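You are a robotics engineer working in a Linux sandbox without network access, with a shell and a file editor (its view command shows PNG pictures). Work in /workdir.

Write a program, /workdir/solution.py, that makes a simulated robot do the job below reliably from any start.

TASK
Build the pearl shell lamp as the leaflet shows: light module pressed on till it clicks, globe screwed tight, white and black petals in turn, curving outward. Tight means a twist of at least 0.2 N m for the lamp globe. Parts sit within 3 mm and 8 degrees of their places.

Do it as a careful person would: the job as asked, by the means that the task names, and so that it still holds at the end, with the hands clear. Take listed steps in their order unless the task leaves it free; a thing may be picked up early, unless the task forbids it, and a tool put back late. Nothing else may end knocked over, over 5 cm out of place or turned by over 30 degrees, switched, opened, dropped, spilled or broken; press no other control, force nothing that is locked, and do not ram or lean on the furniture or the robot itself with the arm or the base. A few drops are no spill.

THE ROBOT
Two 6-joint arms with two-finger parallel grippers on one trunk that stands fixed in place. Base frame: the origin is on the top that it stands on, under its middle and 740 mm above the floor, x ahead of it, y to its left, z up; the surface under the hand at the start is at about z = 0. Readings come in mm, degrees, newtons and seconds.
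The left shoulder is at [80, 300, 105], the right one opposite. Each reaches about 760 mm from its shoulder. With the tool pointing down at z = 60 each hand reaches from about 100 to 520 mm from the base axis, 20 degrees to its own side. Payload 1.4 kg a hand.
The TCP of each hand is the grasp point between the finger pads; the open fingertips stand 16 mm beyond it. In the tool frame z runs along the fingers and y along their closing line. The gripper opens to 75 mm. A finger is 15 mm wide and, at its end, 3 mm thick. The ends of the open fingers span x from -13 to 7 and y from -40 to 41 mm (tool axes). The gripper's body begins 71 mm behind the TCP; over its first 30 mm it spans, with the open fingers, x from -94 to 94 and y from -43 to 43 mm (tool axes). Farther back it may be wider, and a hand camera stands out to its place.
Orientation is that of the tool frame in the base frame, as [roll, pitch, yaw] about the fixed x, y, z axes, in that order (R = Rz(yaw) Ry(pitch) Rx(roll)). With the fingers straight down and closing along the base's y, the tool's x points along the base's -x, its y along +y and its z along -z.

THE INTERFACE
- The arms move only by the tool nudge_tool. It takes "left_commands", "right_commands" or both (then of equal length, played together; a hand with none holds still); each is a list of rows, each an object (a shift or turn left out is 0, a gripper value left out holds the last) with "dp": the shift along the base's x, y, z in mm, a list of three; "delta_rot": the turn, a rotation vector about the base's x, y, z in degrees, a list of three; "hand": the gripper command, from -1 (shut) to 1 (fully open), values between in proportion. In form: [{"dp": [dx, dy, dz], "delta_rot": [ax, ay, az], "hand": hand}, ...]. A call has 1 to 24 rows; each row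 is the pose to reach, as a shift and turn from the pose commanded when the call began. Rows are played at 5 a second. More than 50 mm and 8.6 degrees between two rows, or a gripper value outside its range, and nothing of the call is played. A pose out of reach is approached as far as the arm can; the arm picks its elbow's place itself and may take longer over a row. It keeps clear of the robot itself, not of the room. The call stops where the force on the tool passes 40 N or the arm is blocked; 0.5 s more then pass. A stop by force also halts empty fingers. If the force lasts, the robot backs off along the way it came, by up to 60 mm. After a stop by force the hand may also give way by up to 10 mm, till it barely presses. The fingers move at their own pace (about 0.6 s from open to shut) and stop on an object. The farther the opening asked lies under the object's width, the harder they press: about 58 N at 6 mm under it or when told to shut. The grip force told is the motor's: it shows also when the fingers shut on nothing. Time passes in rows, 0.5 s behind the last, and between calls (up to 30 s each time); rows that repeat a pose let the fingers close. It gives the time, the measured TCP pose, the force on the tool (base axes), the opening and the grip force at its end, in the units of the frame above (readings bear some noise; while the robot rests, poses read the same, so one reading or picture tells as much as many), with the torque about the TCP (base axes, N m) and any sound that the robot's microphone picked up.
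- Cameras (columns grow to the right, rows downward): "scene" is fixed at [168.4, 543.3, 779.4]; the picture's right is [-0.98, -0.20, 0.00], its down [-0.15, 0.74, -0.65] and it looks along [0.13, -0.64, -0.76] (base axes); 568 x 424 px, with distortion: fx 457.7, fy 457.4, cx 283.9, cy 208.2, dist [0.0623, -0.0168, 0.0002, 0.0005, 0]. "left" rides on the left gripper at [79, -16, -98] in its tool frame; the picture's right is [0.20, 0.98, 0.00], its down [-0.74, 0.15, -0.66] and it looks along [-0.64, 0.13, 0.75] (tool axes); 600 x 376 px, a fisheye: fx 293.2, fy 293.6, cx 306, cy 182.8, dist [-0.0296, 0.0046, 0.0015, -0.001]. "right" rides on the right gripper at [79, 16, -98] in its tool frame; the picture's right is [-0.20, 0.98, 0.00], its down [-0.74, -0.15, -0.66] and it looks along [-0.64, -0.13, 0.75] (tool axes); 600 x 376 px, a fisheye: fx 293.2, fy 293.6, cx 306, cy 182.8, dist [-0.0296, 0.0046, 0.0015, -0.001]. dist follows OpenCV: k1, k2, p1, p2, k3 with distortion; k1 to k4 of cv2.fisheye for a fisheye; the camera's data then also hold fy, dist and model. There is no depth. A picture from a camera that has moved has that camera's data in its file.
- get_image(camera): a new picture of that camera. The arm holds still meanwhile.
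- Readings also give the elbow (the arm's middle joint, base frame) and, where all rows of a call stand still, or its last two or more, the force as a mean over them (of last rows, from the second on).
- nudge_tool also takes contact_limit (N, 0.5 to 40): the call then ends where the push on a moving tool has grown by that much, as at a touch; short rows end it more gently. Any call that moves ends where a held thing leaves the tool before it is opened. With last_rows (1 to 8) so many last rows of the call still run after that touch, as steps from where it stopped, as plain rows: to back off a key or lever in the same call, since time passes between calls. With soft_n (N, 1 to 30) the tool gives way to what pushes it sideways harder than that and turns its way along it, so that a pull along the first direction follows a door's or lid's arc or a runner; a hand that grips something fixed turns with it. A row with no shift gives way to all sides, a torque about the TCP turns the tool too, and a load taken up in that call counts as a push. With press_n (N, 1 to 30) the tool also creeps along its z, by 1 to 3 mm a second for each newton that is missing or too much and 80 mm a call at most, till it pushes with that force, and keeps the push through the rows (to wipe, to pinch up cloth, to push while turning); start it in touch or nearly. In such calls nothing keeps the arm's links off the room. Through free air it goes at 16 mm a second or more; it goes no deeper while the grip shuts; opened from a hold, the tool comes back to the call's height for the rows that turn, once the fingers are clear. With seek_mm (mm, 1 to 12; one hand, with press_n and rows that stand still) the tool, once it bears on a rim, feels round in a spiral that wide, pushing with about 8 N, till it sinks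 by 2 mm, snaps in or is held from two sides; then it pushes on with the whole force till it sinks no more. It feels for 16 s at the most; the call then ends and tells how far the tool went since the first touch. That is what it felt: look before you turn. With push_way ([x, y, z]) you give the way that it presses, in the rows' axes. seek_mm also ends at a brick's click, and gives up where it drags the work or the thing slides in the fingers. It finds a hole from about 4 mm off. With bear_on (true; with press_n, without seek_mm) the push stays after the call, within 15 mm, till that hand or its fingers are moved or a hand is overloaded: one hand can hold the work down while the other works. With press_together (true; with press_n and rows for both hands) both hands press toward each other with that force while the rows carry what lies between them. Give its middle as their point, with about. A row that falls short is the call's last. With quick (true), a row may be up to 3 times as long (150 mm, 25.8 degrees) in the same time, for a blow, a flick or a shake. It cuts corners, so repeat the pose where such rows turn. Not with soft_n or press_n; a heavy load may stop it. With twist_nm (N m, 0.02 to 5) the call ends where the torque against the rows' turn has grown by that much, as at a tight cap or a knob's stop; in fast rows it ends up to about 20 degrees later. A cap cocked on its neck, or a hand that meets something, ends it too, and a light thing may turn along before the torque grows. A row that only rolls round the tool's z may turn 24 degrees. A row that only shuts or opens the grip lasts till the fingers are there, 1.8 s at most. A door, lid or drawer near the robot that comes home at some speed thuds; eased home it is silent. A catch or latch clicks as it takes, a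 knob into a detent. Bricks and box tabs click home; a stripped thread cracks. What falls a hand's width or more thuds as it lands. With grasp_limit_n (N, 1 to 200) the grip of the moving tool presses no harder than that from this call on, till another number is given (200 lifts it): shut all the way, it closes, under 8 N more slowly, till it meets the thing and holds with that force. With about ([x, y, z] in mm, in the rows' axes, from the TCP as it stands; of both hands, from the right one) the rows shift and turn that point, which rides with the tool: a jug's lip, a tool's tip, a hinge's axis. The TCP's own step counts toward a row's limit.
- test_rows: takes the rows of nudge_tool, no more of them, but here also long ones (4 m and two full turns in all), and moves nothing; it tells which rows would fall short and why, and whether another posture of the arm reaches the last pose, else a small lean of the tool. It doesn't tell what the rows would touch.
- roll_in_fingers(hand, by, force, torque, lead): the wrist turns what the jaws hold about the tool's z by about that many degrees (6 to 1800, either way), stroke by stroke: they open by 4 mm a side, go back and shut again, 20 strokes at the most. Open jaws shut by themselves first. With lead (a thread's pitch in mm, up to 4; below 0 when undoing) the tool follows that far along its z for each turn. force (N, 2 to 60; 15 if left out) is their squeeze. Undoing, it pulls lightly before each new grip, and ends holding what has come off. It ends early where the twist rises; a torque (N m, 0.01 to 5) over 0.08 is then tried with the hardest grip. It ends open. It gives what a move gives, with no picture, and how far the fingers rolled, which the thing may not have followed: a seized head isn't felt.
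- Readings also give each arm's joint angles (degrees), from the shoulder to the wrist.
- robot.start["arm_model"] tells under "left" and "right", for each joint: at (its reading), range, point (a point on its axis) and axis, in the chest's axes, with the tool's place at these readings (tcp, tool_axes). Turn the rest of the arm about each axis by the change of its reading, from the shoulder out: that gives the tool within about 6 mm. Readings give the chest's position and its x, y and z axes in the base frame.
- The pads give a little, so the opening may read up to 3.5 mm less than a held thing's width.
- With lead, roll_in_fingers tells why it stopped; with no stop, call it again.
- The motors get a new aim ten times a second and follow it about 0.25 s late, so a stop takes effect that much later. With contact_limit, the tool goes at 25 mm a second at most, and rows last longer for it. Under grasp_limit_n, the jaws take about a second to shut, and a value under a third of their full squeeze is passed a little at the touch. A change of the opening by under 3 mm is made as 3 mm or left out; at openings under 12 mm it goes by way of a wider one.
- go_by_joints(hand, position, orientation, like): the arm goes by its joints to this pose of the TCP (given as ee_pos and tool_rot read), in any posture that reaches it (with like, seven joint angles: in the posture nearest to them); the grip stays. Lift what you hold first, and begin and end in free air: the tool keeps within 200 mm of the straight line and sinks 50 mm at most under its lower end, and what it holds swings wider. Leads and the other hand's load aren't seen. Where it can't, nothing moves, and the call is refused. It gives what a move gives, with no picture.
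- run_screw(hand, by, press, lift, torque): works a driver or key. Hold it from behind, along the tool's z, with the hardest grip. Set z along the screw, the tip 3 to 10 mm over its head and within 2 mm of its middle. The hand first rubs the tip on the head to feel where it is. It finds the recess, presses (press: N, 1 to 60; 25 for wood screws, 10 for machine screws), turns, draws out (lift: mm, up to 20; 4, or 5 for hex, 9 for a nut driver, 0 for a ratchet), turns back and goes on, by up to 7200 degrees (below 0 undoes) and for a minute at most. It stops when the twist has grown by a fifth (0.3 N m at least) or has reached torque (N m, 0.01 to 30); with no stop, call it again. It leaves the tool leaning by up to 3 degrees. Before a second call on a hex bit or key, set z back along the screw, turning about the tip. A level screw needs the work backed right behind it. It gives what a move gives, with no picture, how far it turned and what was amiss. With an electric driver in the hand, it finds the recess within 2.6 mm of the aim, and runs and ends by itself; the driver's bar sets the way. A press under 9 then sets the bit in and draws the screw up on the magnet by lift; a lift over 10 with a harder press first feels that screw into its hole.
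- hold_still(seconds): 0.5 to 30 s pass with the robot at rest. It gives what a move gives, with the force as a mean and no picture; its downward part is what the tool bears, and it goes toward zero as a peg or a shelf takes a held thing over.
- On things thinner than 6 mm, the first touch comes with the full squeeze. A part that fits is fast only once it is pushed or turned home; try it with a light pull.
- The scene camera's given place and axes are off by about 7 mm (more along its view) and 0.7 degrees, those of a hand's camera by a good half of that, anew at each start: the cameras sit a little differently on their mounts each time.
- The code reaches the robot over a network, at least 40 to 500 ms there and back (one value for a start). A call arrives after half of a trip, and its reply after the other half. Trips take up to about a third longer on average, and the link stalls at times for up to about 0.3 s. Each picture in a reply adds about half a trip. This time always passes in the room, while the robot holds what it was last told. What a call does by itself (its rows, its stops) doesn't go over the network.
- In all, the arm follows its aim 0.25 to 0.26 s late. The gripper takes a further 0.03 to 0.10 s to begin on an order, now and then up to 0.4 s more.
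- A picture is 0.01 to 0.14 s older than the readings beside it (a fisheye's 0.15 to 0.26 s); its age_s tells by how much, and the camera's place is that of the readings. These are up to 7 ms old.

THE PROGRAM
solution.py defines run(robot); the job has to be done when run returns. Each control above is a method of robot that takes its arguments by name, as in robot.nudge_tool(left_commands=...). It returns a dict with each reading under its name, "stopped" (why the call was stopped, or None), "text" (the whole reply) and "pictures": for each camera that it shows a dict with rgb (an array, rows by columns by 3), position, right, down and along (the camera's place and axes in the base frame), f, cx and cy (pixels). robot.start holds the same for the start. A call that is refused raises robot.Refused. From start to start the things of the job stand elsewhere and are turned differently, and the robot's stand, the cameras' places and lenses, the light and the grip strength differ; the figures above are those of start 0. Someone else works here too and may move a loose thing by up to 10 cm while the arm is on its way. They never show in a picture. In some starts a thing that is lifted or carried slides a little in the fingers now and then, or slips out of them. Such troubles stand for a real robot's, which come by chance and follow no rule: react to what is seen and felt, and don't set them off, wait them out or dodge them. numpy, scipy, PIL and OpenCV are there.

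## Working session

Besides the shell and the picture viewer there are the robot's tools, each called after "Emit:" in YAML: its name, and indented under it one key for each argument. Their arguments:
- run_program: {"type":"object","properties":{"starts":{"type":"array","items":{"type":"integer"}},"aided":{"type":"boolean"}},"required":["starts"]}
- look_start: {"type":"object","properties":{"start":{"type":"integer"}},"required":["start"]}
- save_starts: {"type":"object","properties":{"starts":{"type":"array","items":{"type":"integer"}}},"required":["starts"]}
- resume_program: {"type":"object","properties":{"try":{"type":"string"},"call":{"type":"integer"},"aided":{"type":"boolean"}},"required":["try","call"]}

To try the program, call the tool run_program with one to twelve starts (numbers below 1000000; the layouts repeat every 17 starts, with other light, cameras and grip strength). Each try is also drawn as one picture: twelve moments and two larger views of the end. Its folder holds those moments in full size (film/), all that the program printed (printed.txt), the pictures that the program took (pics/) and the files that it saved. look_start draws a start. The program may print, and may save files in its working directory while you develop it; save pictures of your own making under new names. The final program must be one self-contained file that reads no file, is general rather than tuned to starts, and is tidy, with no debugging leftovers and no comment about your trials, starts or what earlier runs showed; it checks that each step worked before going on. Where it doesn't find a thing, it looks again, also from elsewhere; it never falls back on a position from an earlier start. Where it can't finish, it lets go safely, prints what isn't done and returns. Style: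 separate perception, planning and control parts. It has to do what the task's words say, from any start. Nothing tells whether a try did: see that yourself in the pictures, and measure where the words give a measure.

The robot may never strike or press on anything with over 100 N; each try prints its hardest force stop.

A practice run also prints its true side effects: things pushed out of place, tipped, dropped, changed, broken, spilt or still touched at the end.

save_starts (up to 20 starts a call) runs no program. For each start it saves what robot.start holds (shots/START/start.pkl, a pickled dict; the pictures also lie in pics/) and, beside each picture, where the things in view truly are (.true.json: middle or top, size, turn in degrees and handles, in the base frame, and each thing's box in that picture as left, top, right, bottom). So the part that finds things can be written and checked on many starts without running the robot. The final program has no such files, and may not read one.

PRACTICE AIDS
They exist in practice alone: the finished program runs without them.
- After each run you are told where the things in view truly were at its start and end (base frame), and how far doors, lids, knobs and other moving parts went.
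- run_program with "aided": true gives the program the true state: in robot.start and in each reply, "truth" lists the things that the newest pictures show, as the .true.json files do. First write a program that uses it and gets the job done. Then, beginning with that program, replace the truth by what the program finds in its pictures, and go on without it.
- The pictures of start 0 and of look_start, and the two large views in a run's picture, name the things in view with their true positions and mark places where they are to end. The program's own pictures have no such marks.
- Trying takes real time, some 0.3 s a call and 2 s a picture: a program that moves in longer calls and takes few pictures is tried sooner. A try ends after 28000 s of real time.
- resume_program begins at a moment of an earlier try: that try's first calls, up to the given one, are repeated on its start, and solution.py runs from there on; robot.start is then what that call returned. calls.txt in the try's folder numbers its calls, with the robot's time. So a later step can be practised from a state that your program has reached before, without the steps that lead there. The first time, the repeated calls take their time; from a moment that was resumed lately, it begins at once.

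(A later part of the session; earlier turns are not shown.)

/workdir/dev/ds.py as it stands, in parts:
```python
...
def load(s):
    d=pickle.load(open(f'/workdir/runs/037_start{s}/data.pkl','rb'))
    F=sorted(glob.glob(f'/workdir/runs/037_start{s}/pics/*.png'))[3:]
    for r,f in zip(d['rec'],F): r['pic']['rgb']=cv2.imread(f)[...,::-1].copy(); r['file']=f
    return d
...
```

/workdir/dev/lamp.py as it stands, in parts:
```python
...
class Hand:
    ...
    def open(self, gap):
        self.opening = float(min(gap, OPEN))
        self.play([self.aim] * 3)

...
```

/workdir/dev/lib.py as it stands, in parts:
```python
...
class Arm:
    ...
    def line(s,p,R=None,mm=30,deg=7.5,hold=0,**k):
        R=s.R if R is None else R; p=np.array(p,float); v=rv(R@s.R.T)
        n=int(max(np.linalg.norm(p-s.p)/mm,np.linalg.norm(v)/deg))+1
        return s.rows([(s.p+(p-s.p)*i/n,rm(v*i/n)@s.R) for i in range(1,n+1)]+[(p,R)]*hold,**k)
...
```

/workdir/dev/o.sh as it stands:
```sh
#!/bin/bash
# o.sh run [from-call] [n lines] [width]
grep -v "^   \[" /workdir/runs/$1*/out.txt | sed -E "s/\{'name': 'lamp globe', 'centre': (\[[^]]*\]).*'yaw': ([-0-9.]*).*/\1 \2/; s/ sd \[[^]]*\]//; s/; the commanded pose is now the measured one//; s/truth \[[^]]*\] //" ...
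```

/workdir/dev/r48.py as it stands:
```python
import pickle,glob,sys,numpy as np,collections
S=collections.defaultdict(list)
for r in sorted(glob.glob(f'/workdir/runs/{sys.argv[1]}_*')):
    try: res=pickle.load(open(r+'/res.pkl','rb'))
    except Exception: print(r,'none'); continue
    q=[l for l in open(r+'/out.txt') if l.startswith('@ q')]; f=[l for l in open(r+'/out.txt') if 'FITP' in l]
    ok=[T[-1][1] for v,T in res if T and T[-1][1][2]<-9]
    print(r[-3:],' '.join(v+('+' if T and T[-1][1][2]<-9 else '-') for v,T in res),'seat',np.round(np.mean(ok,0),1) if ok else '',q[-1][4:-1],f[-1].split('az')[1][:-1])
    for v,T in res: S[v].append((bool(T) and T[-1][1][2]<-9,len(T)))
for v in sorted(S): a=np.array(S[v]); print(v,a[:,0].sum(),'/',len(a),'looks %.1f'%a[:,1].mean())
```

Emit:
run_program:
  starts: [136,137,142,143,144,149,151,152]
  aided: true

```text
start 136: the program ran to its end; ended at 488 s after 339 calls; force stops 0; side effects: petal white2 is still touched; picture: runs/049_start136/film.png
truly, at the start (base frame, mm): lamp base middle [367.0, -104.0, 31.0], turned 72.0 degrees; lamp battery middle [443.0, 154.0, 20.0], turned 60.0 degrees; white shell petal middle [363.0, 251.0, 10.0], turned -106.0 degrees; white shell petal middle [109.0, -126.0, 10.0], turned -64.0 degrees; white shell petal middle [218.0, -172.0, 10.0], turned 132.0 degrees; black shell petal middle [319.0, -391.0, 10.0], turned -175.0 degrees; black shell petal middle [340.0, -273.0, 16.0], turned 16.0 degrees; black shell petal middle [311.0, -527.0, 2.0], turned -172.0 degrees; light module middle [174.0, -485.0, 12.0], turned 45.0 degrees; lamp globe middle [180.0, -343.0, 29.0], turned 123.0 degrees; leaflet middle [657.0, -65.0, 133.0], turned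 -95.0 degrees; polished half shell middle [670.0, -550.0, 6.0], turned -90.0 degrees
truly, at the end (base frame, mm): lamp base middle [367.0, -104.0, 31.0], turned 72.0 degrees; lamp battery middle [443.0, 154.0, 20.0], turned 60.0 degrees; white shell petal middle [363.0, 251.0, 10.0], turned -106.0 degrees; white shell petal middle [439.0, -89.0, 91.0], turned -79.0 degrees; white shell petal middle [218.0, -172.0, 10.0], turned 132.0 degrees; black shell petal middle [319.0, -391.0, 10.0], turned -175.0 degrees; black shell petal middle [340.0, -273.0, 16.0], turned 16.0 degrees; black shell petal middle [311.0, -527.0, 2.0], turned -172.0 degrees; light module middle [174.0, -485.0, 12.0], turned 45.0 degrees; lamp globe middle [180.0, -343.0, 29.0], turned 123.0 degrees; leaflet middle [657.0, -65.0, 133.0], turned -95.0 degrees
0 troubles; [339 488s] stopped by harness | [339 488s] END cpu 34

start 137: the program ran to its end; ended at 430 s after 347 calls; force stops 0; side effects: petal black3 is still touched; picture: runs/049_start137/film.png
truly, at the start (base frame, mm): lamp base middle [391.0, 34.0, 31.0], turned 66.0 degrees; lamp battery middle [220.0, 117.0, 20.0], turned 58.0 degrees; white shell petal middle [269.0, 226.0, 10.0], turned 16.0 degrees; white shell petal middle [462.0, 335.0, 10.0], turned -58.0 degrees; white shell petal middle [501.0, 446.0, 10.0], turned 68.0 degrees; black shell petal middle [468.0, -419.0, 10.0], turned 88.0 degrees; black shell petal middle [284.0, -151.0, 10.0], turned 49.0 degrees; black shell petal middle [166.0, -182.0, 10.0], turned -102.0 degrees; light module middle [510.0, -221.0, 12.0], turned -123.0 degrees; lamp globe middle [105.0, 77.0, 29.0], turned -58.0 degrees; polished half shell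 middle [670.0, -350.0, 6.0], turned -90.0 degrees; leaflet middle [644.0, 93.0, 133.0], turned -85.0 degrees; polished half shell middle [610.0, -500.0, 6.0], turned -20.0 degrees
truly, at the end (base frame, mm): lamp base middle [391.0, 34.0, 31.0], turned 66.0 degrees; lamp battery middle [220.0, 117.0, 20.0], turned 58.0 degrees; white shell petal middle [269.0, 226.0, 10.0], turned 16.0 degrees; white shell petal middle [462.0, 335.0, 10.0], turned -58.0 degrees; white shell petal middle [501.0, 446.0, 10.0], turned 68.0 degrees; black shell petal middle [468.0, -419.0, 10.0], turned 88.0 degrees; black shell petal middle [284.0, -151.0, 10.0], turned 49.0 degrees; black shell petal middle [461.0, 41.0, 92.0], turned -85.0 degrees; light module middle [510.0, -221.0, 12.0], turned -123.0 degrees; lamp globe middle [105.0, 77.0, 29.0], turned -58.0 degrees; leaflet middle [644.0, 93.0, 133.0], turned -85.0 degrees; polished half shell middle [670.0, -350.0, 6.0], turned -90.0 degrees
0 troubles; [347 430s] stopped by harness | [347 430s] END cpu 37

start 142: the program ran to its end; ended at 529 s after 352 calls; force stops 0; side effects: petal white1 is still touched; picture: runs/049_start142/film.png
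truly, at the start (base frame, mm): lamp base middle [417.0, 17.0, 31.0], turned -11.0 degrees; lamp battery middle [496.0, 235.0, 20.0], turned -177.0 degrees; white shell petal middle [272.0, 51.0, 10.0], turned 145.0 degrees; white shell petal middle [280.0, 396.0, 10.0], turned 78.0 degrees; white shell petal middle [115.0, -17.0, 10.0], turned -120.0 degrees; black shell petal middle [351.0, -267.0, 16.0], turned 96.0 degrees; black shell petal middle [313.0, -446.0, 10.0], turned 14.0 degrees; black shell petal middle [296.0, -278.0, 10.0], turned -48.0 degrees; light module middle [72.0, -132.0, 12.0], turned 130.0 degrees; lamp globe middle [231.0, -76.0, 29.0], turned 98.0 degrees; leaflet middle [650.0, 80.0, 133.0], turned -95.0 degrees; polished half shell middle [670.0, -450.0, 6.0], turned -90.0 degrees; polished half shell middle [610.0, -600.0, 6.0], turned -20.0 degrees
truly, at the end (base frame, mm): lamp base middle [417.0, 17.0, 31.0], turned -11.0 degrees; lamp battery middle [496.0, 235.0, 20.0], turned -177.0 degrees; white shell petal middle [370.0, -37.0, 93.0], turned 138.0 degrees; white shell petal middle [280.0, 396.0, 10.0], turned 78.0 degrees; white shell petal middle [115.0, -17.0, 10.0], turned -120.0 degrees; black shell petal middle [351.0, -267.0, 16.0], turned 96.0 degrees; black shell petal middle [313.0, -446.0, 10.0], turned 14.0 degrees; black shell petal middle [296.0, -278.0, 10.0], turned -48.0 degrees; light module middle [72.0, -132.0, 12.0], turned 130.0 degrees; lamp globe middle [231.0, -76.0, 29.0], turned 98.0 degrees; leaflet middle [650.0, 80.0, 133.0], turned -95.0 degrees
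0 troubles; [352 528s] stopped by harness | [352 528s] END cpu 36

start 143: the program ran to its end; ended at 415 s after 335 calls; force stops 0; side effects: petal black2 is still touched; picture: runs/049_start143/film.png
truly, at the start (base frame, mm): lamp base middle [160.0, 23.0, 31.0], turned -81.0 degrees; lamp battery middle [504.0, -32.0, 20.0], turned 177.0 degrees; white shell petal middle [466.0, 162.0, 10.0], turned 104.0 degrees; white shell petal middle [462.0, 302.0, 10.0], turned 4.0 degrees; white shell petal middle [337.0, -2.0, 10.0], turned 28.0 degrees; black shell petal middle [322.0, -127.0, 10.0], turned -170.0 degrees; black shell petal middle [433.0, -186.0, 10.0], turned -121.0 degrees; black shell petal middle [515.0, -443.0, 10.0], turned 92.0 degrees; light module middle [321.0, 120.0, 12.0], turned -67.0 degrees; lamp globe middle [479.0, 51.0, 29.0], turned 112.0 degrees; leaflet middle [658.0, 116.0, 133.0], turned -86.0 degrees; polished half shell middle [670.0, -400.0, 6.0], turned -90.0 degrees; polished half shell middle [610.0, -550.0, 6.0], turned -20.0 degrees
truly, at the end (base frame, mm): lamp base middle [160.0, 23.0, 31.0], turned -81.0 degrees; lamp battery middle [504.0, -32.0, 20.0], turned 177.0 degrees; white shell petal middle [466.0, 162.0, 10.0], turned 104.0 degrees; white shell petal middle [462.0, 302.0, 10.0], turned 4.0 degrees; white shell petal middle [337.0, -2.0, 10.0], turned 28.0 degrees; black shell petal middle [322.0, -127.0, 10.0], turned -170.0 degrees; black shell petal middle [97.0, 59.0, 95.0], turned 74.0 degrees; black shell petal middle [515.0, -443.0, 10.0], turned 92.0 degrees; light module middle [321.0, 120.0, 12.0], turned -67.0 degrees; lamp globe middle [479.0, 51.0,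 29.0], turned 112.0 degrees
0 troubles; [335 415s] stopped by harness | [335 415s] END cpu 35

start 144: the program ran to its end; ended at 429 s after 340 calls; force stops 0; side effects: petal white1 is still touched; picture: runs/049_start144/film.png
truly, at the start (base frame, mm): lamp base middle [390.0, 248.0, 31.0], turned 105.0 degrees; lamp battery middle [147.0, 341.0, 20.0], turned 97.0 degrees; white shell petal middle [182.0, 490.0, 10.0], turned -16.0 degrees; white shell petal middle [352.0, 467.0, 16.0], turned -73.0 degrees; white shell petal middle [326.0, 391.0, 10.0], turned -93.0 degrees; black shell petal middle [480.0, -91.0, 10.0], turned -46.0 degrees; black shell petal middle [453.0, 40.0, 10.0], turned 47.0 degrees; black shell petal middle [255.0, -27.0, 10.0], turned -33.0 degrees; light module middle [77.0, 84.0, 12.0], turned 75.0 degrees; lamp globe middle [191.0, 158.0, 29.0], turned -133.0 degrees; leaflet middle [616.0, 333.0, 133.0], turned -89.0 degrees; polished half shell middle [610.0, -300.0, 6.0], turned -20.0 degrees; polished half shell middle [670.0, -150.0, 6.0], turned -90.0 degrees
truly, at the end (base frame, mm): lamp base middle [390.0, 249.0, 31.0], turned 104.0 degrees; lamp battery middle [147.0, 341.0, 20.0], turned 97.0 degrees; white shell petal middle [319.0, 270.0, 85.0], turned 73.0 degrees; white shell petal middle [352.0, 467.0, 16.0], turned -73.0 degrees; white shell petal middle [326.0, 391.0, 10.0], turned -93.0 degrees; black shell petal middle [480.0, -91.0, 10.0], turned -46.0 degrees; black shell petal middle [453.0, 40.0, 10.0], turned 47.0 degrees; light module middle [77.0, 84.0, 12.0], turned 75.0 degrees; lamp globe middle [191.0, 158.0, 29.0], turned -133.0 degrees; leaflet middle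 [616.0, 333.0, 133.0], turned -89.0 degrees
0 troubles; [340 428s] stopped by harness | [340 428s] END cpu 38

start 149: the program ran to its end; ended at 514 s after 354 calls; force stops 0; side effects: petal black3 is still touched; picture: runs/049_start149/film.png
truly, at the start (base frame, mm): lamp base middle [305.0, 54.0, 31.0], turned 174.0 degrees; lamp battery middle [284.0, 215.0, 20.0], turned 153.0 degrees; white shell petal middle [224.0, 383.0, 10.0], turned -22.0 degrees; white shell petal middle [424.0, 452.0, 10.0], turned -48.0 degrees; white shell petal middle [402.0, 309.0, 10.0], turned 171.0 degrees; black shell petal middle [461.0, -212.0, 10.0], turned 29.0 degrees; black shell petal middle [319.0, -314.0, 10.0], turned -163.0 degrees; black shell petal middle [317.0, -126.0, 10.0], turned -12.0 degrees; light module middle [199.0, -139.0, 12.0], turned 4.0 degrees; lamp globe middle [127.0, 92.0, 29.0], turned 127.0 degrees; leaflet middle [632.0, 174.0, 133.0], turned -86.0 degrees; polished half shell middle [670.0, -350.0, 6.0], turned -90.0 degrees; polished half shell middle [610.0, -500.0, 6.0], turned -20.0 degrees
truly, at the end (base frame, mm): lamp base middle [305.0, 54.0, 31.0], turned 174.0 degrees; lamp battery middle [284.0, 215.0, 20.0], turned 153.0 degrees; white shell petal middle [224.0, 383.0, 10.0], turned -22.0 degrees; white shell petal middle [424.0, 452.0, 10.0], turned -48.0 degrees; white shell petal middle [402.0, 309.0, 10.0], turned 171.0 degrees; black shell petal middle [461.0, -212.0, 10.0], turned 29.0 degrees; black shell petal middle [319.0, -314.0, 10.0], turned -163.0 degrees; black shell petal middle [347.0, 113.0, 93.0], turned -37.0 degrees; light module middle [199.0, -139.0, 12.0],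 turned 4.0 degrees; lamp globe middle [127.0, 92.0, 29.0], turned 127.0 degrees; leaflet middle [632.0, 174.0, 133.0], turned -86.0 degrees
0 troubles; [354 514s] stopped by harness | [354 514s] END cpu 37

start 151: the program ran to its end; ended at 429 s after 338 calls; force stops 0; side effects: petal black1 is still touched; picture: runs/049_start151/film.png
truly, at the start (base frame, mm): lamp base middle [328.0, -21.0, 31.0], turned -74.0 degrees; lamp battery middle [201.0, 203.0, 20.0], turned -63.0 degrees; white shell petal middle [394.0, 201.0, 10.0], turned -18.0 degrees; white shell petal middle [244.0, 135.0, 15.0], turned 81.0 degrees; white shell petal middle [144.0, 60.0, 10.0], turned 154.0 degrees; black shell petal middle [377.0, -399.0, 10.0], turned -145.0 degrees; black shell petal middle [76.0, -157.0, 10.0], turned 75.0 degrees; black shell petal middle [188.0, -248.0, 10.0], turned -161.0 degrees; light module middle [309.0, 129.0, 12.0], turned -8.0 degrees; lamp globe middle [497.0, -184.0, 29.0], turned 79.0 degrees; leaflet middle [588.0, 151.0, 133.0], turned -95.0 degrees; polished half shell middle [620.0, -400.0, 6.0], turned -90.0 degrees; polished half shell middle [560.0, -550.0, 6.0], turned -20.0 degrees
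truly, at the end (base frame, mm): lamp base middle [328.0, -21.0, 31.0], turned -74.0 degrees; lamp battery middle [201.0, 203.0, 20.0], turned -63.0 degrees; white shell petal middle [394.0, 201.0, 10.0], turned -18.0 degrees; white shell petal middle [244.0, 135.0, 15.0], turned 81.0 degrees; white shell petal middle [144.0, 60.0, 10.0], turned 154.0 degrees; black shell petal middle [257.0, -3.0, 92.0], turned 78.0 degrees; black shell petal middle [76.0, -157.0, 10.0], turned 75.0 degrees; black shell petal middle [188.0, -248.0, 10.0], turned -161.0 degrees; light module middle [309.0, 129.0, 12.0], turned -8.0 degrees; lamp globe middle [497.0, -184.0, 29.0], turned 79.0 degrees; leaflet middle [588.0, 151.0, 133.0], turned -95.0 degrees
0 troubles; [338 429s] stopped by harness | [338 429s] END cpu 37

start 152: the program ran to its end; ended at 514 s after 351 calls; force stops 0; side effects: petal white2 is still touched; picture: runs/049_start152/film.png
truly, at the start (base frame, mm): lamp base middle [192.0, 44.0, 31.0], turned 164.0 degrees; lamp battery middle [254.0, 515.0, 20.0], turned -19.0 degrees; white shell petal middle [437.0, 450.0, 10.0], turned -56.0 degrees; white shell petal middle [214.0, 403.0, 10.0], turned -32.0 degrees; white shell petal middle [452.0, 113.0, 10.0], turned -23.0 degrees; black shell petal middle [364.0, -124.0, 17.0], turned 75.0 degrees; black shell petal middle [352.0, 27.0, 16.0], turned -4.0 degrees; black shell petal middle [246.0, -150.0, 10.0], turned 8.0 degrees; light module middle [120.0, -99.0, 12.0], turned -3.0 degrees; lamp globe middle [207.0, 251.0, 29.0], turned -17.0 degrees; leaflet middle [606.0, 373.0, 133.0], turned -90.0 degrees; polished half shell middle [610.0, -400.0, 6.0], turned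 -20.0 degrees; polished half shell middle [670.0, -250.0, 6.0], turned -90.0 degrees
truly, at the end (base frame, mm): lamp base middle [192.0, 44.0, 31.0], turned 164.0 degrees; lamp battery middle [254.0, 515.0, 20.0], turned -19.0 degrees; white shell petal middle [437.0, 450.0, 10.0], turned -56.0 degrees; white shell petal middle [263.0, 23.0, 91.0], turned -106.0 degrees; white shell petal middle [452.0, 113.0, 10.0], turned -23.0 degrees; black shell petal middle [364.0, -124.0, 17.0], turned 75.0 degrees; black shell petal middle [352.0, 27.0, 16.0], turned -4.0 degrees; black shell petal middle [246.0, -150.0, 10.0], turned 8.0 degrees; light module middle [120.0, -99.0, 12.0], turned -3.0 degrees; lamp globe middle [207.0, 251.0, 29.0], turned -17.0 degrees; leaflet middle [606.0, 373.0, 133.0], turned -90.0 degrees
0 troubles; [351 514s] stopped by harness | [351 514s] END cpu 36
```

```bash
cd /workdir; python dev/r48.py 049; for r in runs/049_*; do echo $r; grep -h "^@ [ABCD] no" $r/out.txt | head -3 | cut -c3-220; done;  grep -h "Trying\|@ stop" runs/049_*/out.txt
```

```text
136 A+ B+ C+ D+ A+ B+ C+ D+ A+ B+ C+ D+ A+ B+ seat [  0.3   1.1 -11.9] [ 42.3 36.1 62.5 41.9 60.8 -26.3]  12 down 60.7
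137 B+ C+ D- A- B+ C- D- A- B+ C+ seat [ -1.3  -0.9 -12.7] [ 24.9 27.5 76.3 51.4 50.6 -39.2]  5 down 62.3
142 C+ D- A+ B+ C+ D+ A- B- C+ D+ A+ seat [ -0.3   0.9 -13.1] [ 41.7 31.9 62.6 79.9 101.5 77.5]  -131 down 24.6
143 D- A- B- C- D- A- B- C- D- A- seat  [ 78.8 -16.9 119.2 48.2 77.9 -33.6]  159 down 49.7
144 A+ B+ C+ D+ A+ B+ C+ D+ A- B- C- D- A- seat [  0.3   2.9 -11.1] [61.2 39.7 71.5 4. 77.8 -7.8]  164 down 76.4
149 B+ C+ D+ A+ B+ C+ D+ A+ B+ C+ seat [ -0.4  -0.7 -12. ] [34.3 10.9 91.6 58.5 83.8 6.3]  55 down 38.9
151 D+ A+ B+ C- D+ A+ B+ C+ D- A+ B+ C+ seat [  0.3  -0.5 -12.9] [ 55.2 13.3 88.3 61.5 82.7 -41.2]  166 down 24.9
152 A+ B+ C+ D+ A+ B+ C+ D+ A+ seat [  1.6   0.4 -11.4] [ 58.7 24.6 73.1 69.7 80.4 -13.4]  -16 down 37.
A 16 / 24 looks 8.8
B 18 / 22 looks 9.1
C 17 / 22 looks 9.0
D 13 / 21 looks 9.6
runs/049_start136
runs/049_start137
D no  123 h:-3.8,1.0,6.1 L:-4.0,0.1,0.8 t:-3.0,-0.5,0.5 t:-2.6,0.7,2.2 t:-5.4,-1.7,2.1 t:-4.6,0.1,1.0 t:-4.9,-0.1,0.7 u:-4.9,-0.2,0.5 2:2.6,0.3,2.8 s:-1.1,-0.3,0.1
A no  150 h:-4.8,0.2,6.6 L:-4.1,0.0,0.7 1:-3.0,-0.5,0.3 1:-2.9,-0.2,0.5 1:-3.1,-0.5,0.3 1:-3.1,-0.2,0.4 1:-2.5,-0.2,0.7 u:-2.8,-0.6,-0.5 2:2.0,0.6,2.2 s:-0.2,-0.2,-0.1
C no  208 h:-4.6,0.1,5.8 L:-3.7,0.1,1.0 1:-3.1,-0.3,0.7 1:-2.5,-0.4,0.8 1:-2.3,0.5,2.3 1:-4.1,-0.0,1.1 1:-3.7,-0.3,0.9 u:-3.1,-0.1,0.5 2:3.0,1.2,3.3 s:1.8,2.5,1.6
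runs/049_start142
D no  113 h:-3.5,0.6,6.9 L:-2.7,1.4,0.4 t:-2.8,0.6,1.5 t:-3.3,-2.3,2.5 t:-2.7,-1.5,2.8 t:-3.0,-1.4,2.9 t:-2.5,-1.2,3.0 u:-3.1,-1.3,2.6 s:-2.6,-0.9,0.2
A no  217 h:-3.8,2.0,7.0 L:-3.4,-0.2,1.8 1:-3.9,0.0,1.2 1:-3.6,-0.0,1.3 1:-3.7,-2.6,2.5 1:-3.6,-1.3,2.9 1:-3.9,-2.8,2.2 u:-4.1,-2.9,1.8 s:-3.9,-2.7,-0.5
B no  241 h:-2.8,3.4,5.9 L:-3.5,1.0,0.9 t:-3.6,-2.8,2.3 t:-3.3,-1.4,2.3 t:-2.6,-2.1,2.5 t:-2.9,-2.3,2.5 t:-3.6,-1.2,1.5 u:-3.4,-1.3,1.5 s:-3.0,-0.6,-0.7
runs/049_start143
D no  83 h:-4.1,3.5,6.1 h:-3.6,2.9,4.9 L:-4.0,2.0,1.8 t:-1.8,2.7,2.4 t:-4.4,2.6,2.7 t:-4.8,2.0,2.1 t:-5.5,1.9,2.1 t:-6.2,2.1,1.7 u:-4.8,2.3,2.5 s:-4.0,1.9,2.6
A no  109 h:-4.4,1.5,7.1 L:-5.6,1.6,2.8 1:-5.4,0.8,1.8 1:-4.4,1.1,1.8 1:-3.5,1.1,2.1 1:-4.9,2.0,3.7 1:-4.7,-0.1,4.1 u:-3.4,1.8,3.3 s:-1.4,1.2,3.2
B no  133 h:-6.8,1.3,7.8 h:-4.8,0.4,6.9 L:-3.3,1.2,3.5 t:-5.0,2.0,3.0 t:-4.9,0.4,4.5 t:-5.4,-0.7,4.8 t:-5.4,-1.1,4.8 t:-6.4,-0.6,5.0 u:-5.8,1.1,3.8 s:-5.0,1.7,3.6
runs/049_start144
A no  238 h:-3.0,0.9,7.9 L:-4.1,1.0,-0.7 u:-0.2,2.5,-3.3 2:-0.1,2.5,-2.5 2:0.0,2.0,-1.9 2:0.5,2.3,-0.3 s:0.7,3.6,-0.8
B no  256 h:-4.5,0.7,9.1 h:-4.5,2.7,5.8 L:-5.2,0.6,-0.5 u:-0.7,1.9,-0.8 2:5.7,0.6,1.1 2:5.7,0.2,1.2 2:5.7,-0.1,0.9 s:6.2,1.8,1.4
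C no  276 h:-2.9,0.1,9.8 h:-3.3,1.6,6.3 L:-2.6,1.1,-0.5 u:-0.0,2.5,-3.4 2:-0.1,2.6,-2.9 2:-0.1,2.2,-3.0 2:-0.1,2.4,-2.9 s:1.1,4.0,-1.4
runs/049_start149
runs/049_start151
C no  140 h:-3.9,0.9,6.7 L:-4.1,1.2,2.0 1:-4.0,0.5,1.6 1:-4.0,-1.4,-0.2 u:-3.8,-1.4,-0.5 2:-3.1,-2.1,-0.9 2:-3.0,-2.1,-1.6 2:-0.4,-2.0,-2.1 s:0.0,-2.6,-0.8
D no  258 h:-6.0,0.5,6.2 h:-3.1,2.9,6.4 L:-2.0,2.9,2.1 t:-2.1,1.5,1.7 t:-1.8,1.6,1.9 t:-0.8,1.7,1.8 t:-1.6,0.8,1.8 t:-1.2,0.7,1.7 u:-1.2,0.5,1.8 s:-2.7,-1.1,0.1
runs/049_start152
```

```bash
cd /workdir
dev/o.sh 049_start143 66 16 170; cat dev/fol.py | head -30
```

```text
[68 122s]   load other True 1 seen 0.71 q 0.95 step [-0.5 -0.1 -0.6 0.1 0.7 -0.3] tilt 54 err [3. 1. 4.7] dtilt -0.3
[69 126s] FITP left cost 2.5 [106.6 44.4 26.2] az 159 down 49.7
[73 137s]   lamp True slots 2 seen 0.43 m 0.95 tilt 0 err [1.7 3.4 3.3] dtilt 1.4
[77 145s]   m79 eye 125/25/250 s0.84  at 4.1,1.5,18.7 r 12,-8,-1 st 0.4,-0.6,-2.6 Fz 1 err [2.2 0. 3.3] dtilt 0.9
[80 148s]   m67   at 0.3,-3.0,11.3 r 19,-15,1 st -2.3,-2.8,0.3 Fz 2 
[83 153s]   lamp True slots 4 seen 0.79 m 0.78 tilt 0 err [4.1 2.5 5.9] dtilt 0.9
[83 153s]   m88 eye 72/27/238 s0.75  at 2.2,-1.6,10.4 r 19,-15,1 st 1.9,1.4,-0.9 Fz 2 err [ 1.7 -0.4 2.7] dtilt 0.4
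@ q [ 78.8 -16.9 119.2 48.2 77.9 -33.6]
[85 155s]   m86   at 4.1,3.5,6.1 r 15,-15,0 st 0.2,0.7,-0.4 Fz 2 
[87 156s]   m87   at 3.6,2.9,4.9 r 15,-15,-0 st -0.1,0.3,-0.4 Fz -2 
[89 158s]   m84   at 4.0,2.0,1.8 r 15,-15,-0 st 0.4,0.7,-0.1 Fz 13 
[92 161s]   m84   at 1.8,2.7,2.4 r 15,-15,-0 st 1.1,1.2,1.9 Fz 11 
[95 164s]   m78   at 4.4,2.6,2.7 r 15,-15,-0 st 1.2,1.2,2.0 Fz 11 
[98 167s]   m78   at 4.8,2.0,2.1 r 15,-16,0 st 1.1,0.9,2.3 Fz 8 
[101 170s]   m76   at 5.5,1.9,2.1 r 15,-16,0 st 1.3,1.2,2.3 Fz 8 
[104 172s]   m79   at 6.2,2.1,1.7 r 15,-16,0 st 1.3,1.3,2.1 Fz 10 
from dots import *
def tilef(R,n,k=4,size=330,raw=False):
    e=[e for e in R.ev if e['n']==n and e.get('follow')][-1]; v=R.view(n); S=SHAPES[e['after'].kind]; T=inv(e['camera'])@e['after'].pose
    t=outline_terms(v,S,T,2.5,e['others']); im=cv2.resize(np.clip(v.rgb*1.25,0,255).astype(np.uint8),None,fx=k,fy=k,interpolation=cv2.INTER_CUBIC)
    if t and not raw:
      for p,m,c in zip(v.camera.project(apply(T,t[0])),t[2],t[3]):
        cv2.circle(im,tuple(np.round((p+.5)*k-.5).astype(int)),1,(0,255,0) if c>.3 and abs(m)<1.5 else (255,0,0) if c<=.3 else (0,80,255),-1)
      for p in v.camera.project(apply(inv(e['M']@e['camera']),oblong(-8,8,-2.5,2.5,0))): cv2.circle(im,tuple(np.round((p+.5)*k-.5).astype(int)),1,(255,255,0),-1)
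    c=v.camera.project(apply(T,[0,0,28]))*k; x=int(np.clip(c[0]-size/2,0,im.shape[1]-size)); y=int(np.clip(c[1]-size/2,0,im.shape[0]-size))
    im=np.ascontiguousarray(im[y:y+size,x:x+size][::-1,::-1]); cv2.putText(im,str(n),(4,16),0,.55,(255,255,0),2); return im
if __name__=='__main__':
    ims=[]; k=float(sys.argv[1])
    for a in sys.argv[2:]:
        run,ns=a.split(':'); R=Run(run); ims+=[tilef(R,int(n.rstrip('r')),k,raw=n[-1]=='r') for n in ns.split(',')]
    if os.path.exists('/workdir/view/a.png'): os.remove('/workdir/view/a.png')
    lib.sheet(ims,4)
```

```bash
cd /workdir/dev; export OMP_NUM_THREADS=1; python fol.py 3.5 049_start143:77,77r,80,83,83r,87,92,104
```

```text
(no output)
```

View /workdir/view/a.png

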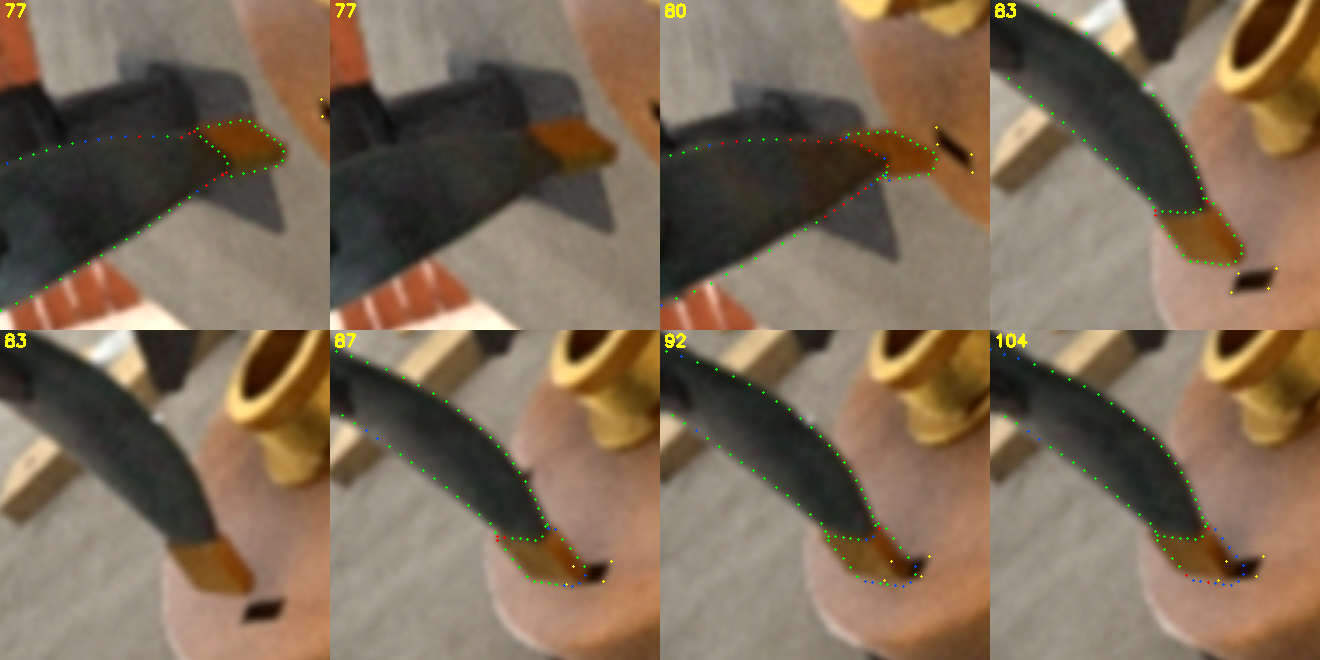

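```bash
cd /workdir; cat > dev/r49.py <<'EOF'
import pickle,glob,sys,numpy as np,cv2
im=np.full((640,1280,3),255,np.uint8); k=0; U=[]
for r in sorted(glob.glob(f'/workdir/runs/{sys.argv[1]}_*')):
    res=pickle.load(open(r+'/res.pkl','rb')); ox,oy=(k%4)*320+160,(k//4)*320+190; k+=1
    for g in range(-4,6): cv2.line(im,(ox-150,oy-30*g),(ox+150,oy-30*g),(225,225,225) if g else (0,0,0)); cv2.line(im,(ox+30*g,oy-150),(ox+30*g,oy+120),(225,225,225) if g else (0,0,0))
    cv2.putText(im,r[-3:],(ox-150,oy-160),0,.6,(0,0,0),2)
    for v,T in res:
        ok=T and T[-1][1][2]<-9
        for i,(t,p) in enumerate(T):
            if t in 'Lt1': cv2.circle(im,(int(ox+30*p[1]),int(oy-30*p[2])),4,(0,160,0) if ok and T[i+1][0]=='u' else (0,0,255) if T[i+1][0]=='u' else (200,120,0),-1 if t=='L' else 1)
        if ok: U.append((sum(t in 'Lt1' for t,p in T),sum(t=='2' for t,p in T),[p[2] for t,p in T if t=='u'][0],[p[0] for t,p in T if t=='u'][0],[p[2] for t,p in T if t=='s'][0]))
cv2.imwrite('/workdir/view/a.png',im); U=np.array(U); print(np.bincount(U[:,0].astype(int)),np.bincount(U[:,1].astype(int))); print(np.percentile(U[:,2:],[5,25,50,75,95],0).round(1))
EOF
python dev/r49.py 049; grep -h "^@ [ABCD] OK" runs/049_start{137,142,152}/out.txt | grep " 2:" | sed -E 's/.* (.:[^ ]* u:)/\1/; s/ p:.*//' | awk 'NR%2' | head -12
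```

```text
[ 0 14 14  5  6  4 21] [ 6 35 19  4]
[[ -4.   -4.3 -11.9]
 [ -1.3  -3.5  -9.9]
 [ -0.6  -2.7  -8.8]
 [ -0.   -1.7  -7.7]
 [  1.2  -0.7  -2.9]]
t:-2.7,0.2,-0.0 u:-1.8,-0.1,-2.9 2:-0.2,-0.0,-3.0 2:-0.3,0.0,-3.9 s:-0.6,-0.6,-9.9
t:-4.1,-0.5,0.7 u:-3.6,-0.1,0.5 2:1.7,0.1,1.9 s:-0.8,-0.2,-2.9
1:-4.3,-0.5,0.8 u:-4.5,-0.1,0.5 2:2.6,0.9,2.6 s:-0.8,-0.3,-2.0
1:-2.7,1.7,-1.3 u:-2.3,1.3,-1.0 2:0.5,1.6,-1.7 2:-0.5,1.9,-3.4 s:-0.8,0.8,-9.3
L:-2.3,1.4,-0.6 u:-1.9,1.2,-0.8 2:0.8,1.7,-2.0 2:0.7,1.7,-2.2 2:-0.1,1.9,-4.3 s:-0.6,1.2,-8.6
1:-3.1,0.8,1.1 u:-3.3,1.4,-0.9 2:-0.0,1.9,-3.3 s:-0.9,1.1,-7.9
1:-3.0,1.9,-0.8 u:-3.6,1.3,-1.0 2:0.4,1.9,-2.8 2:0.1,2.0,-3.7 s:-0.4,1.5,-7.7
t:-4.1,0.5,1.2 u:-3.9,0.2,1.3 2:-0.5,0.5,-0.5 2:-0.9,0.5,-1.7 s:0.4,1.0,-6.5
t:-3.4,0.7,0.9 u:-3.2,0.2,1.1 2:-0.0,0.8,1.3 2:-0.5,0.7,-1.7 s:0.6,1.2,-7.4
t:-2.9,0.2,1.0 u:-2.6,0.4,1.2 2:-0.1,0.7,-1.4 s:1.1,1.3,-7.0
t:-4.3,0.0,1.0 u:-3.8,0.4,1.1 2:0.8,0.9,-1.3 s:1.9,1.5,-7.7
```

View /workdir/view/a.png

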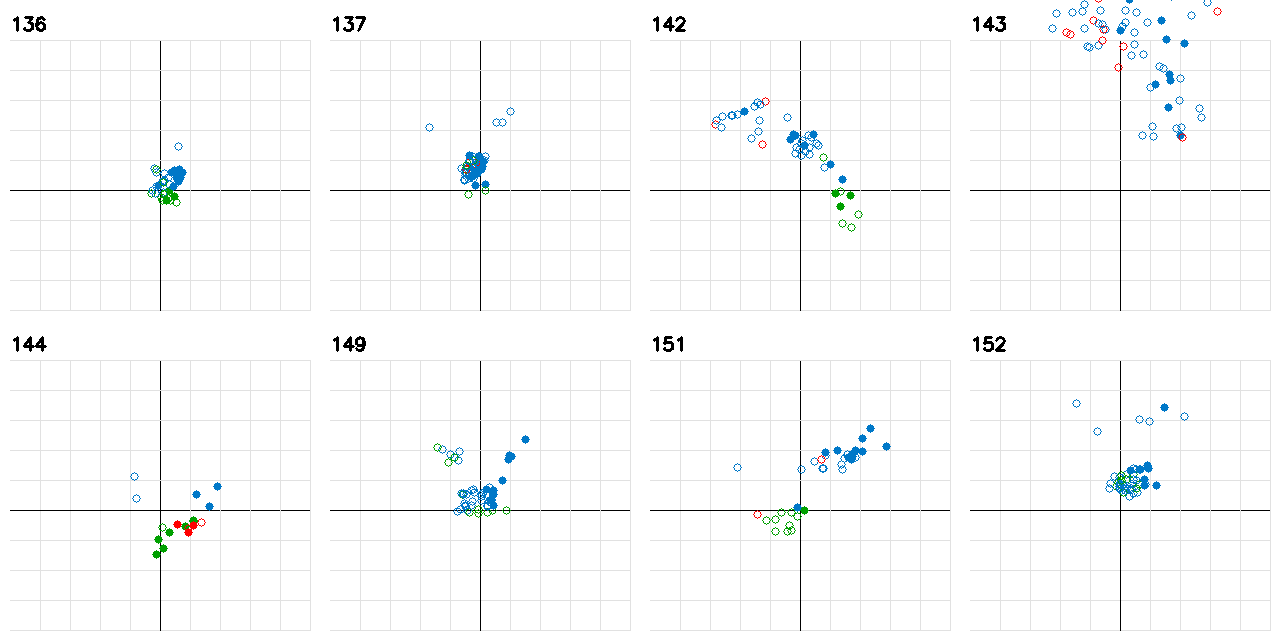

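```bash
cd /workdir; grep -n "class Sighting" -A32 src/20_vision.py; cat dev/plan5.py; cat build.sh
```

```text
262:class Sighting:
263-    """What one picture tells of a thing's pose in the camera's frame."""
264-
265-    arm: ArmModel
266-    joints: np.ndarray
267-    pose: np.ndarray
268-    weights: np.ndarray = field(default_factory=lambda: np.zeros((6, 6)))
269-    offset: np.ndarray = field(default_factory=lambda: np.zeros(6))
270-    seen: float = 0.0  # the share of the outline that is in view
271-    match: float = 0.0  # the share of that which was found
272-    marks: int = 0  # how many of the base's slots or of the module's lights were found
273-
274-    @property
275-    def quality(self):
276-        return max(self.match * min(self.seen / 0.25, 1), min(self.marks / 5, 1))
277-
278-    @property
279-    def good(self):
280-        return self.quality > 0.5
281-
282-
283-def outline_terms(view, shape, pose, reach, others):
284-    """Points of the outline, the ways out of it, how far out the edges were found, and how clearly."""
285-    points, steps, outward, materials = shape.outline(inv(pose)[:3, 3])
286-    if len(points) < 8:
287-        return None
288-    visible = view.shows(apply(pose, points))
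289-    for other, other_pose in others:
290-        visible &= ~other.hides(inv(other_pose)[:3, 3], apply(inv(other_pose) @ pose, points))
291-    if visible.sum() < 8:
292-        return None
293-    points, steps, outward, materials = points[visible], steps[visible], outward[visible], materials[visible]
294-    placed = apply(pose, points)
from plan1 import *
def lit(W,slots=()):
    b=W.base.pose; W.things=[t for t in W.things if t.kind in('base','rack')]
    for k,z in(('battery',40),('module',62),('globe',44)): W.things.append(Thing(k,b@shift(z=z),seat=shift(z=z)))
    for s in slots: W.things.append(Thing('white petal',slot_pose(b,s),seat=slot_pose(np.eye(4),s)))
if __name__=='__main__':
  for L in map(int,sys.argv[1:]):
    W=world(L); print(L,'base',W.base.pose[:2,3].round())
    for s in range(6):
      for kind,sl in(('white petal',[(s+2)%6,(s+4)%6]),('black petal',[k for k in range(6) if k!=s])):
        lit(W,sl); o=''
        for h in SIDES:
            S=fit_steps(Room(W,h,W.things),kind,slot_pose(W.base.pose,s))
            if not S: o+=' | '+' '*40; continue
            st=min(S,key=lambda s:s.cost); e=entry_for(kind,st.grasp); mouth=st.pose@shift(z=14); P=e.pose(mouth,e.landing+10*UP)
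            arm=W.arms[h]; hb=[np.concatenate(arm_balls(arm,Posture(arm.joints_for(T),4))) for T in(P@st.grasp.tool,shift(z=15)@P@st.grasp.tool,st.tool,st.tool@shift(z=-50))]
            t=time.time(); J,D,w=watch_posts(Room(W,other_side(h),W.things),kind,mouth,P,hb); t=time.time()-t
            if len(w):
                d=mouth[:3,:3].T@D[0]; w2=w*np.sin(np.radians(np.minimum(angle_between(D,D[0]),60))); k=w2.argmax()
                o+=f' | {h[0]} c{st.cost:4.1f} n{len(w):3d} w{w[0]:.2f} az{wrapped(heading(d)-90):4.0f} el{90-angle_between(d,UP):3.0f} w2 {w[k]:.2f}@{angle_between(D[k],D[0]):3.0f} {t:.1f}s'
            else: o+=f' | {h[0]} c{st.cost:4.1f} none'+' '*28
        print(f' s{s} az{heading(slot_pose(W.base.pose,s)[:,1]):4.0f} {kind[0]}',o)
#!/bin/bash
cat /workdir/src/*.py > /workdir/dev/lamp.py
```

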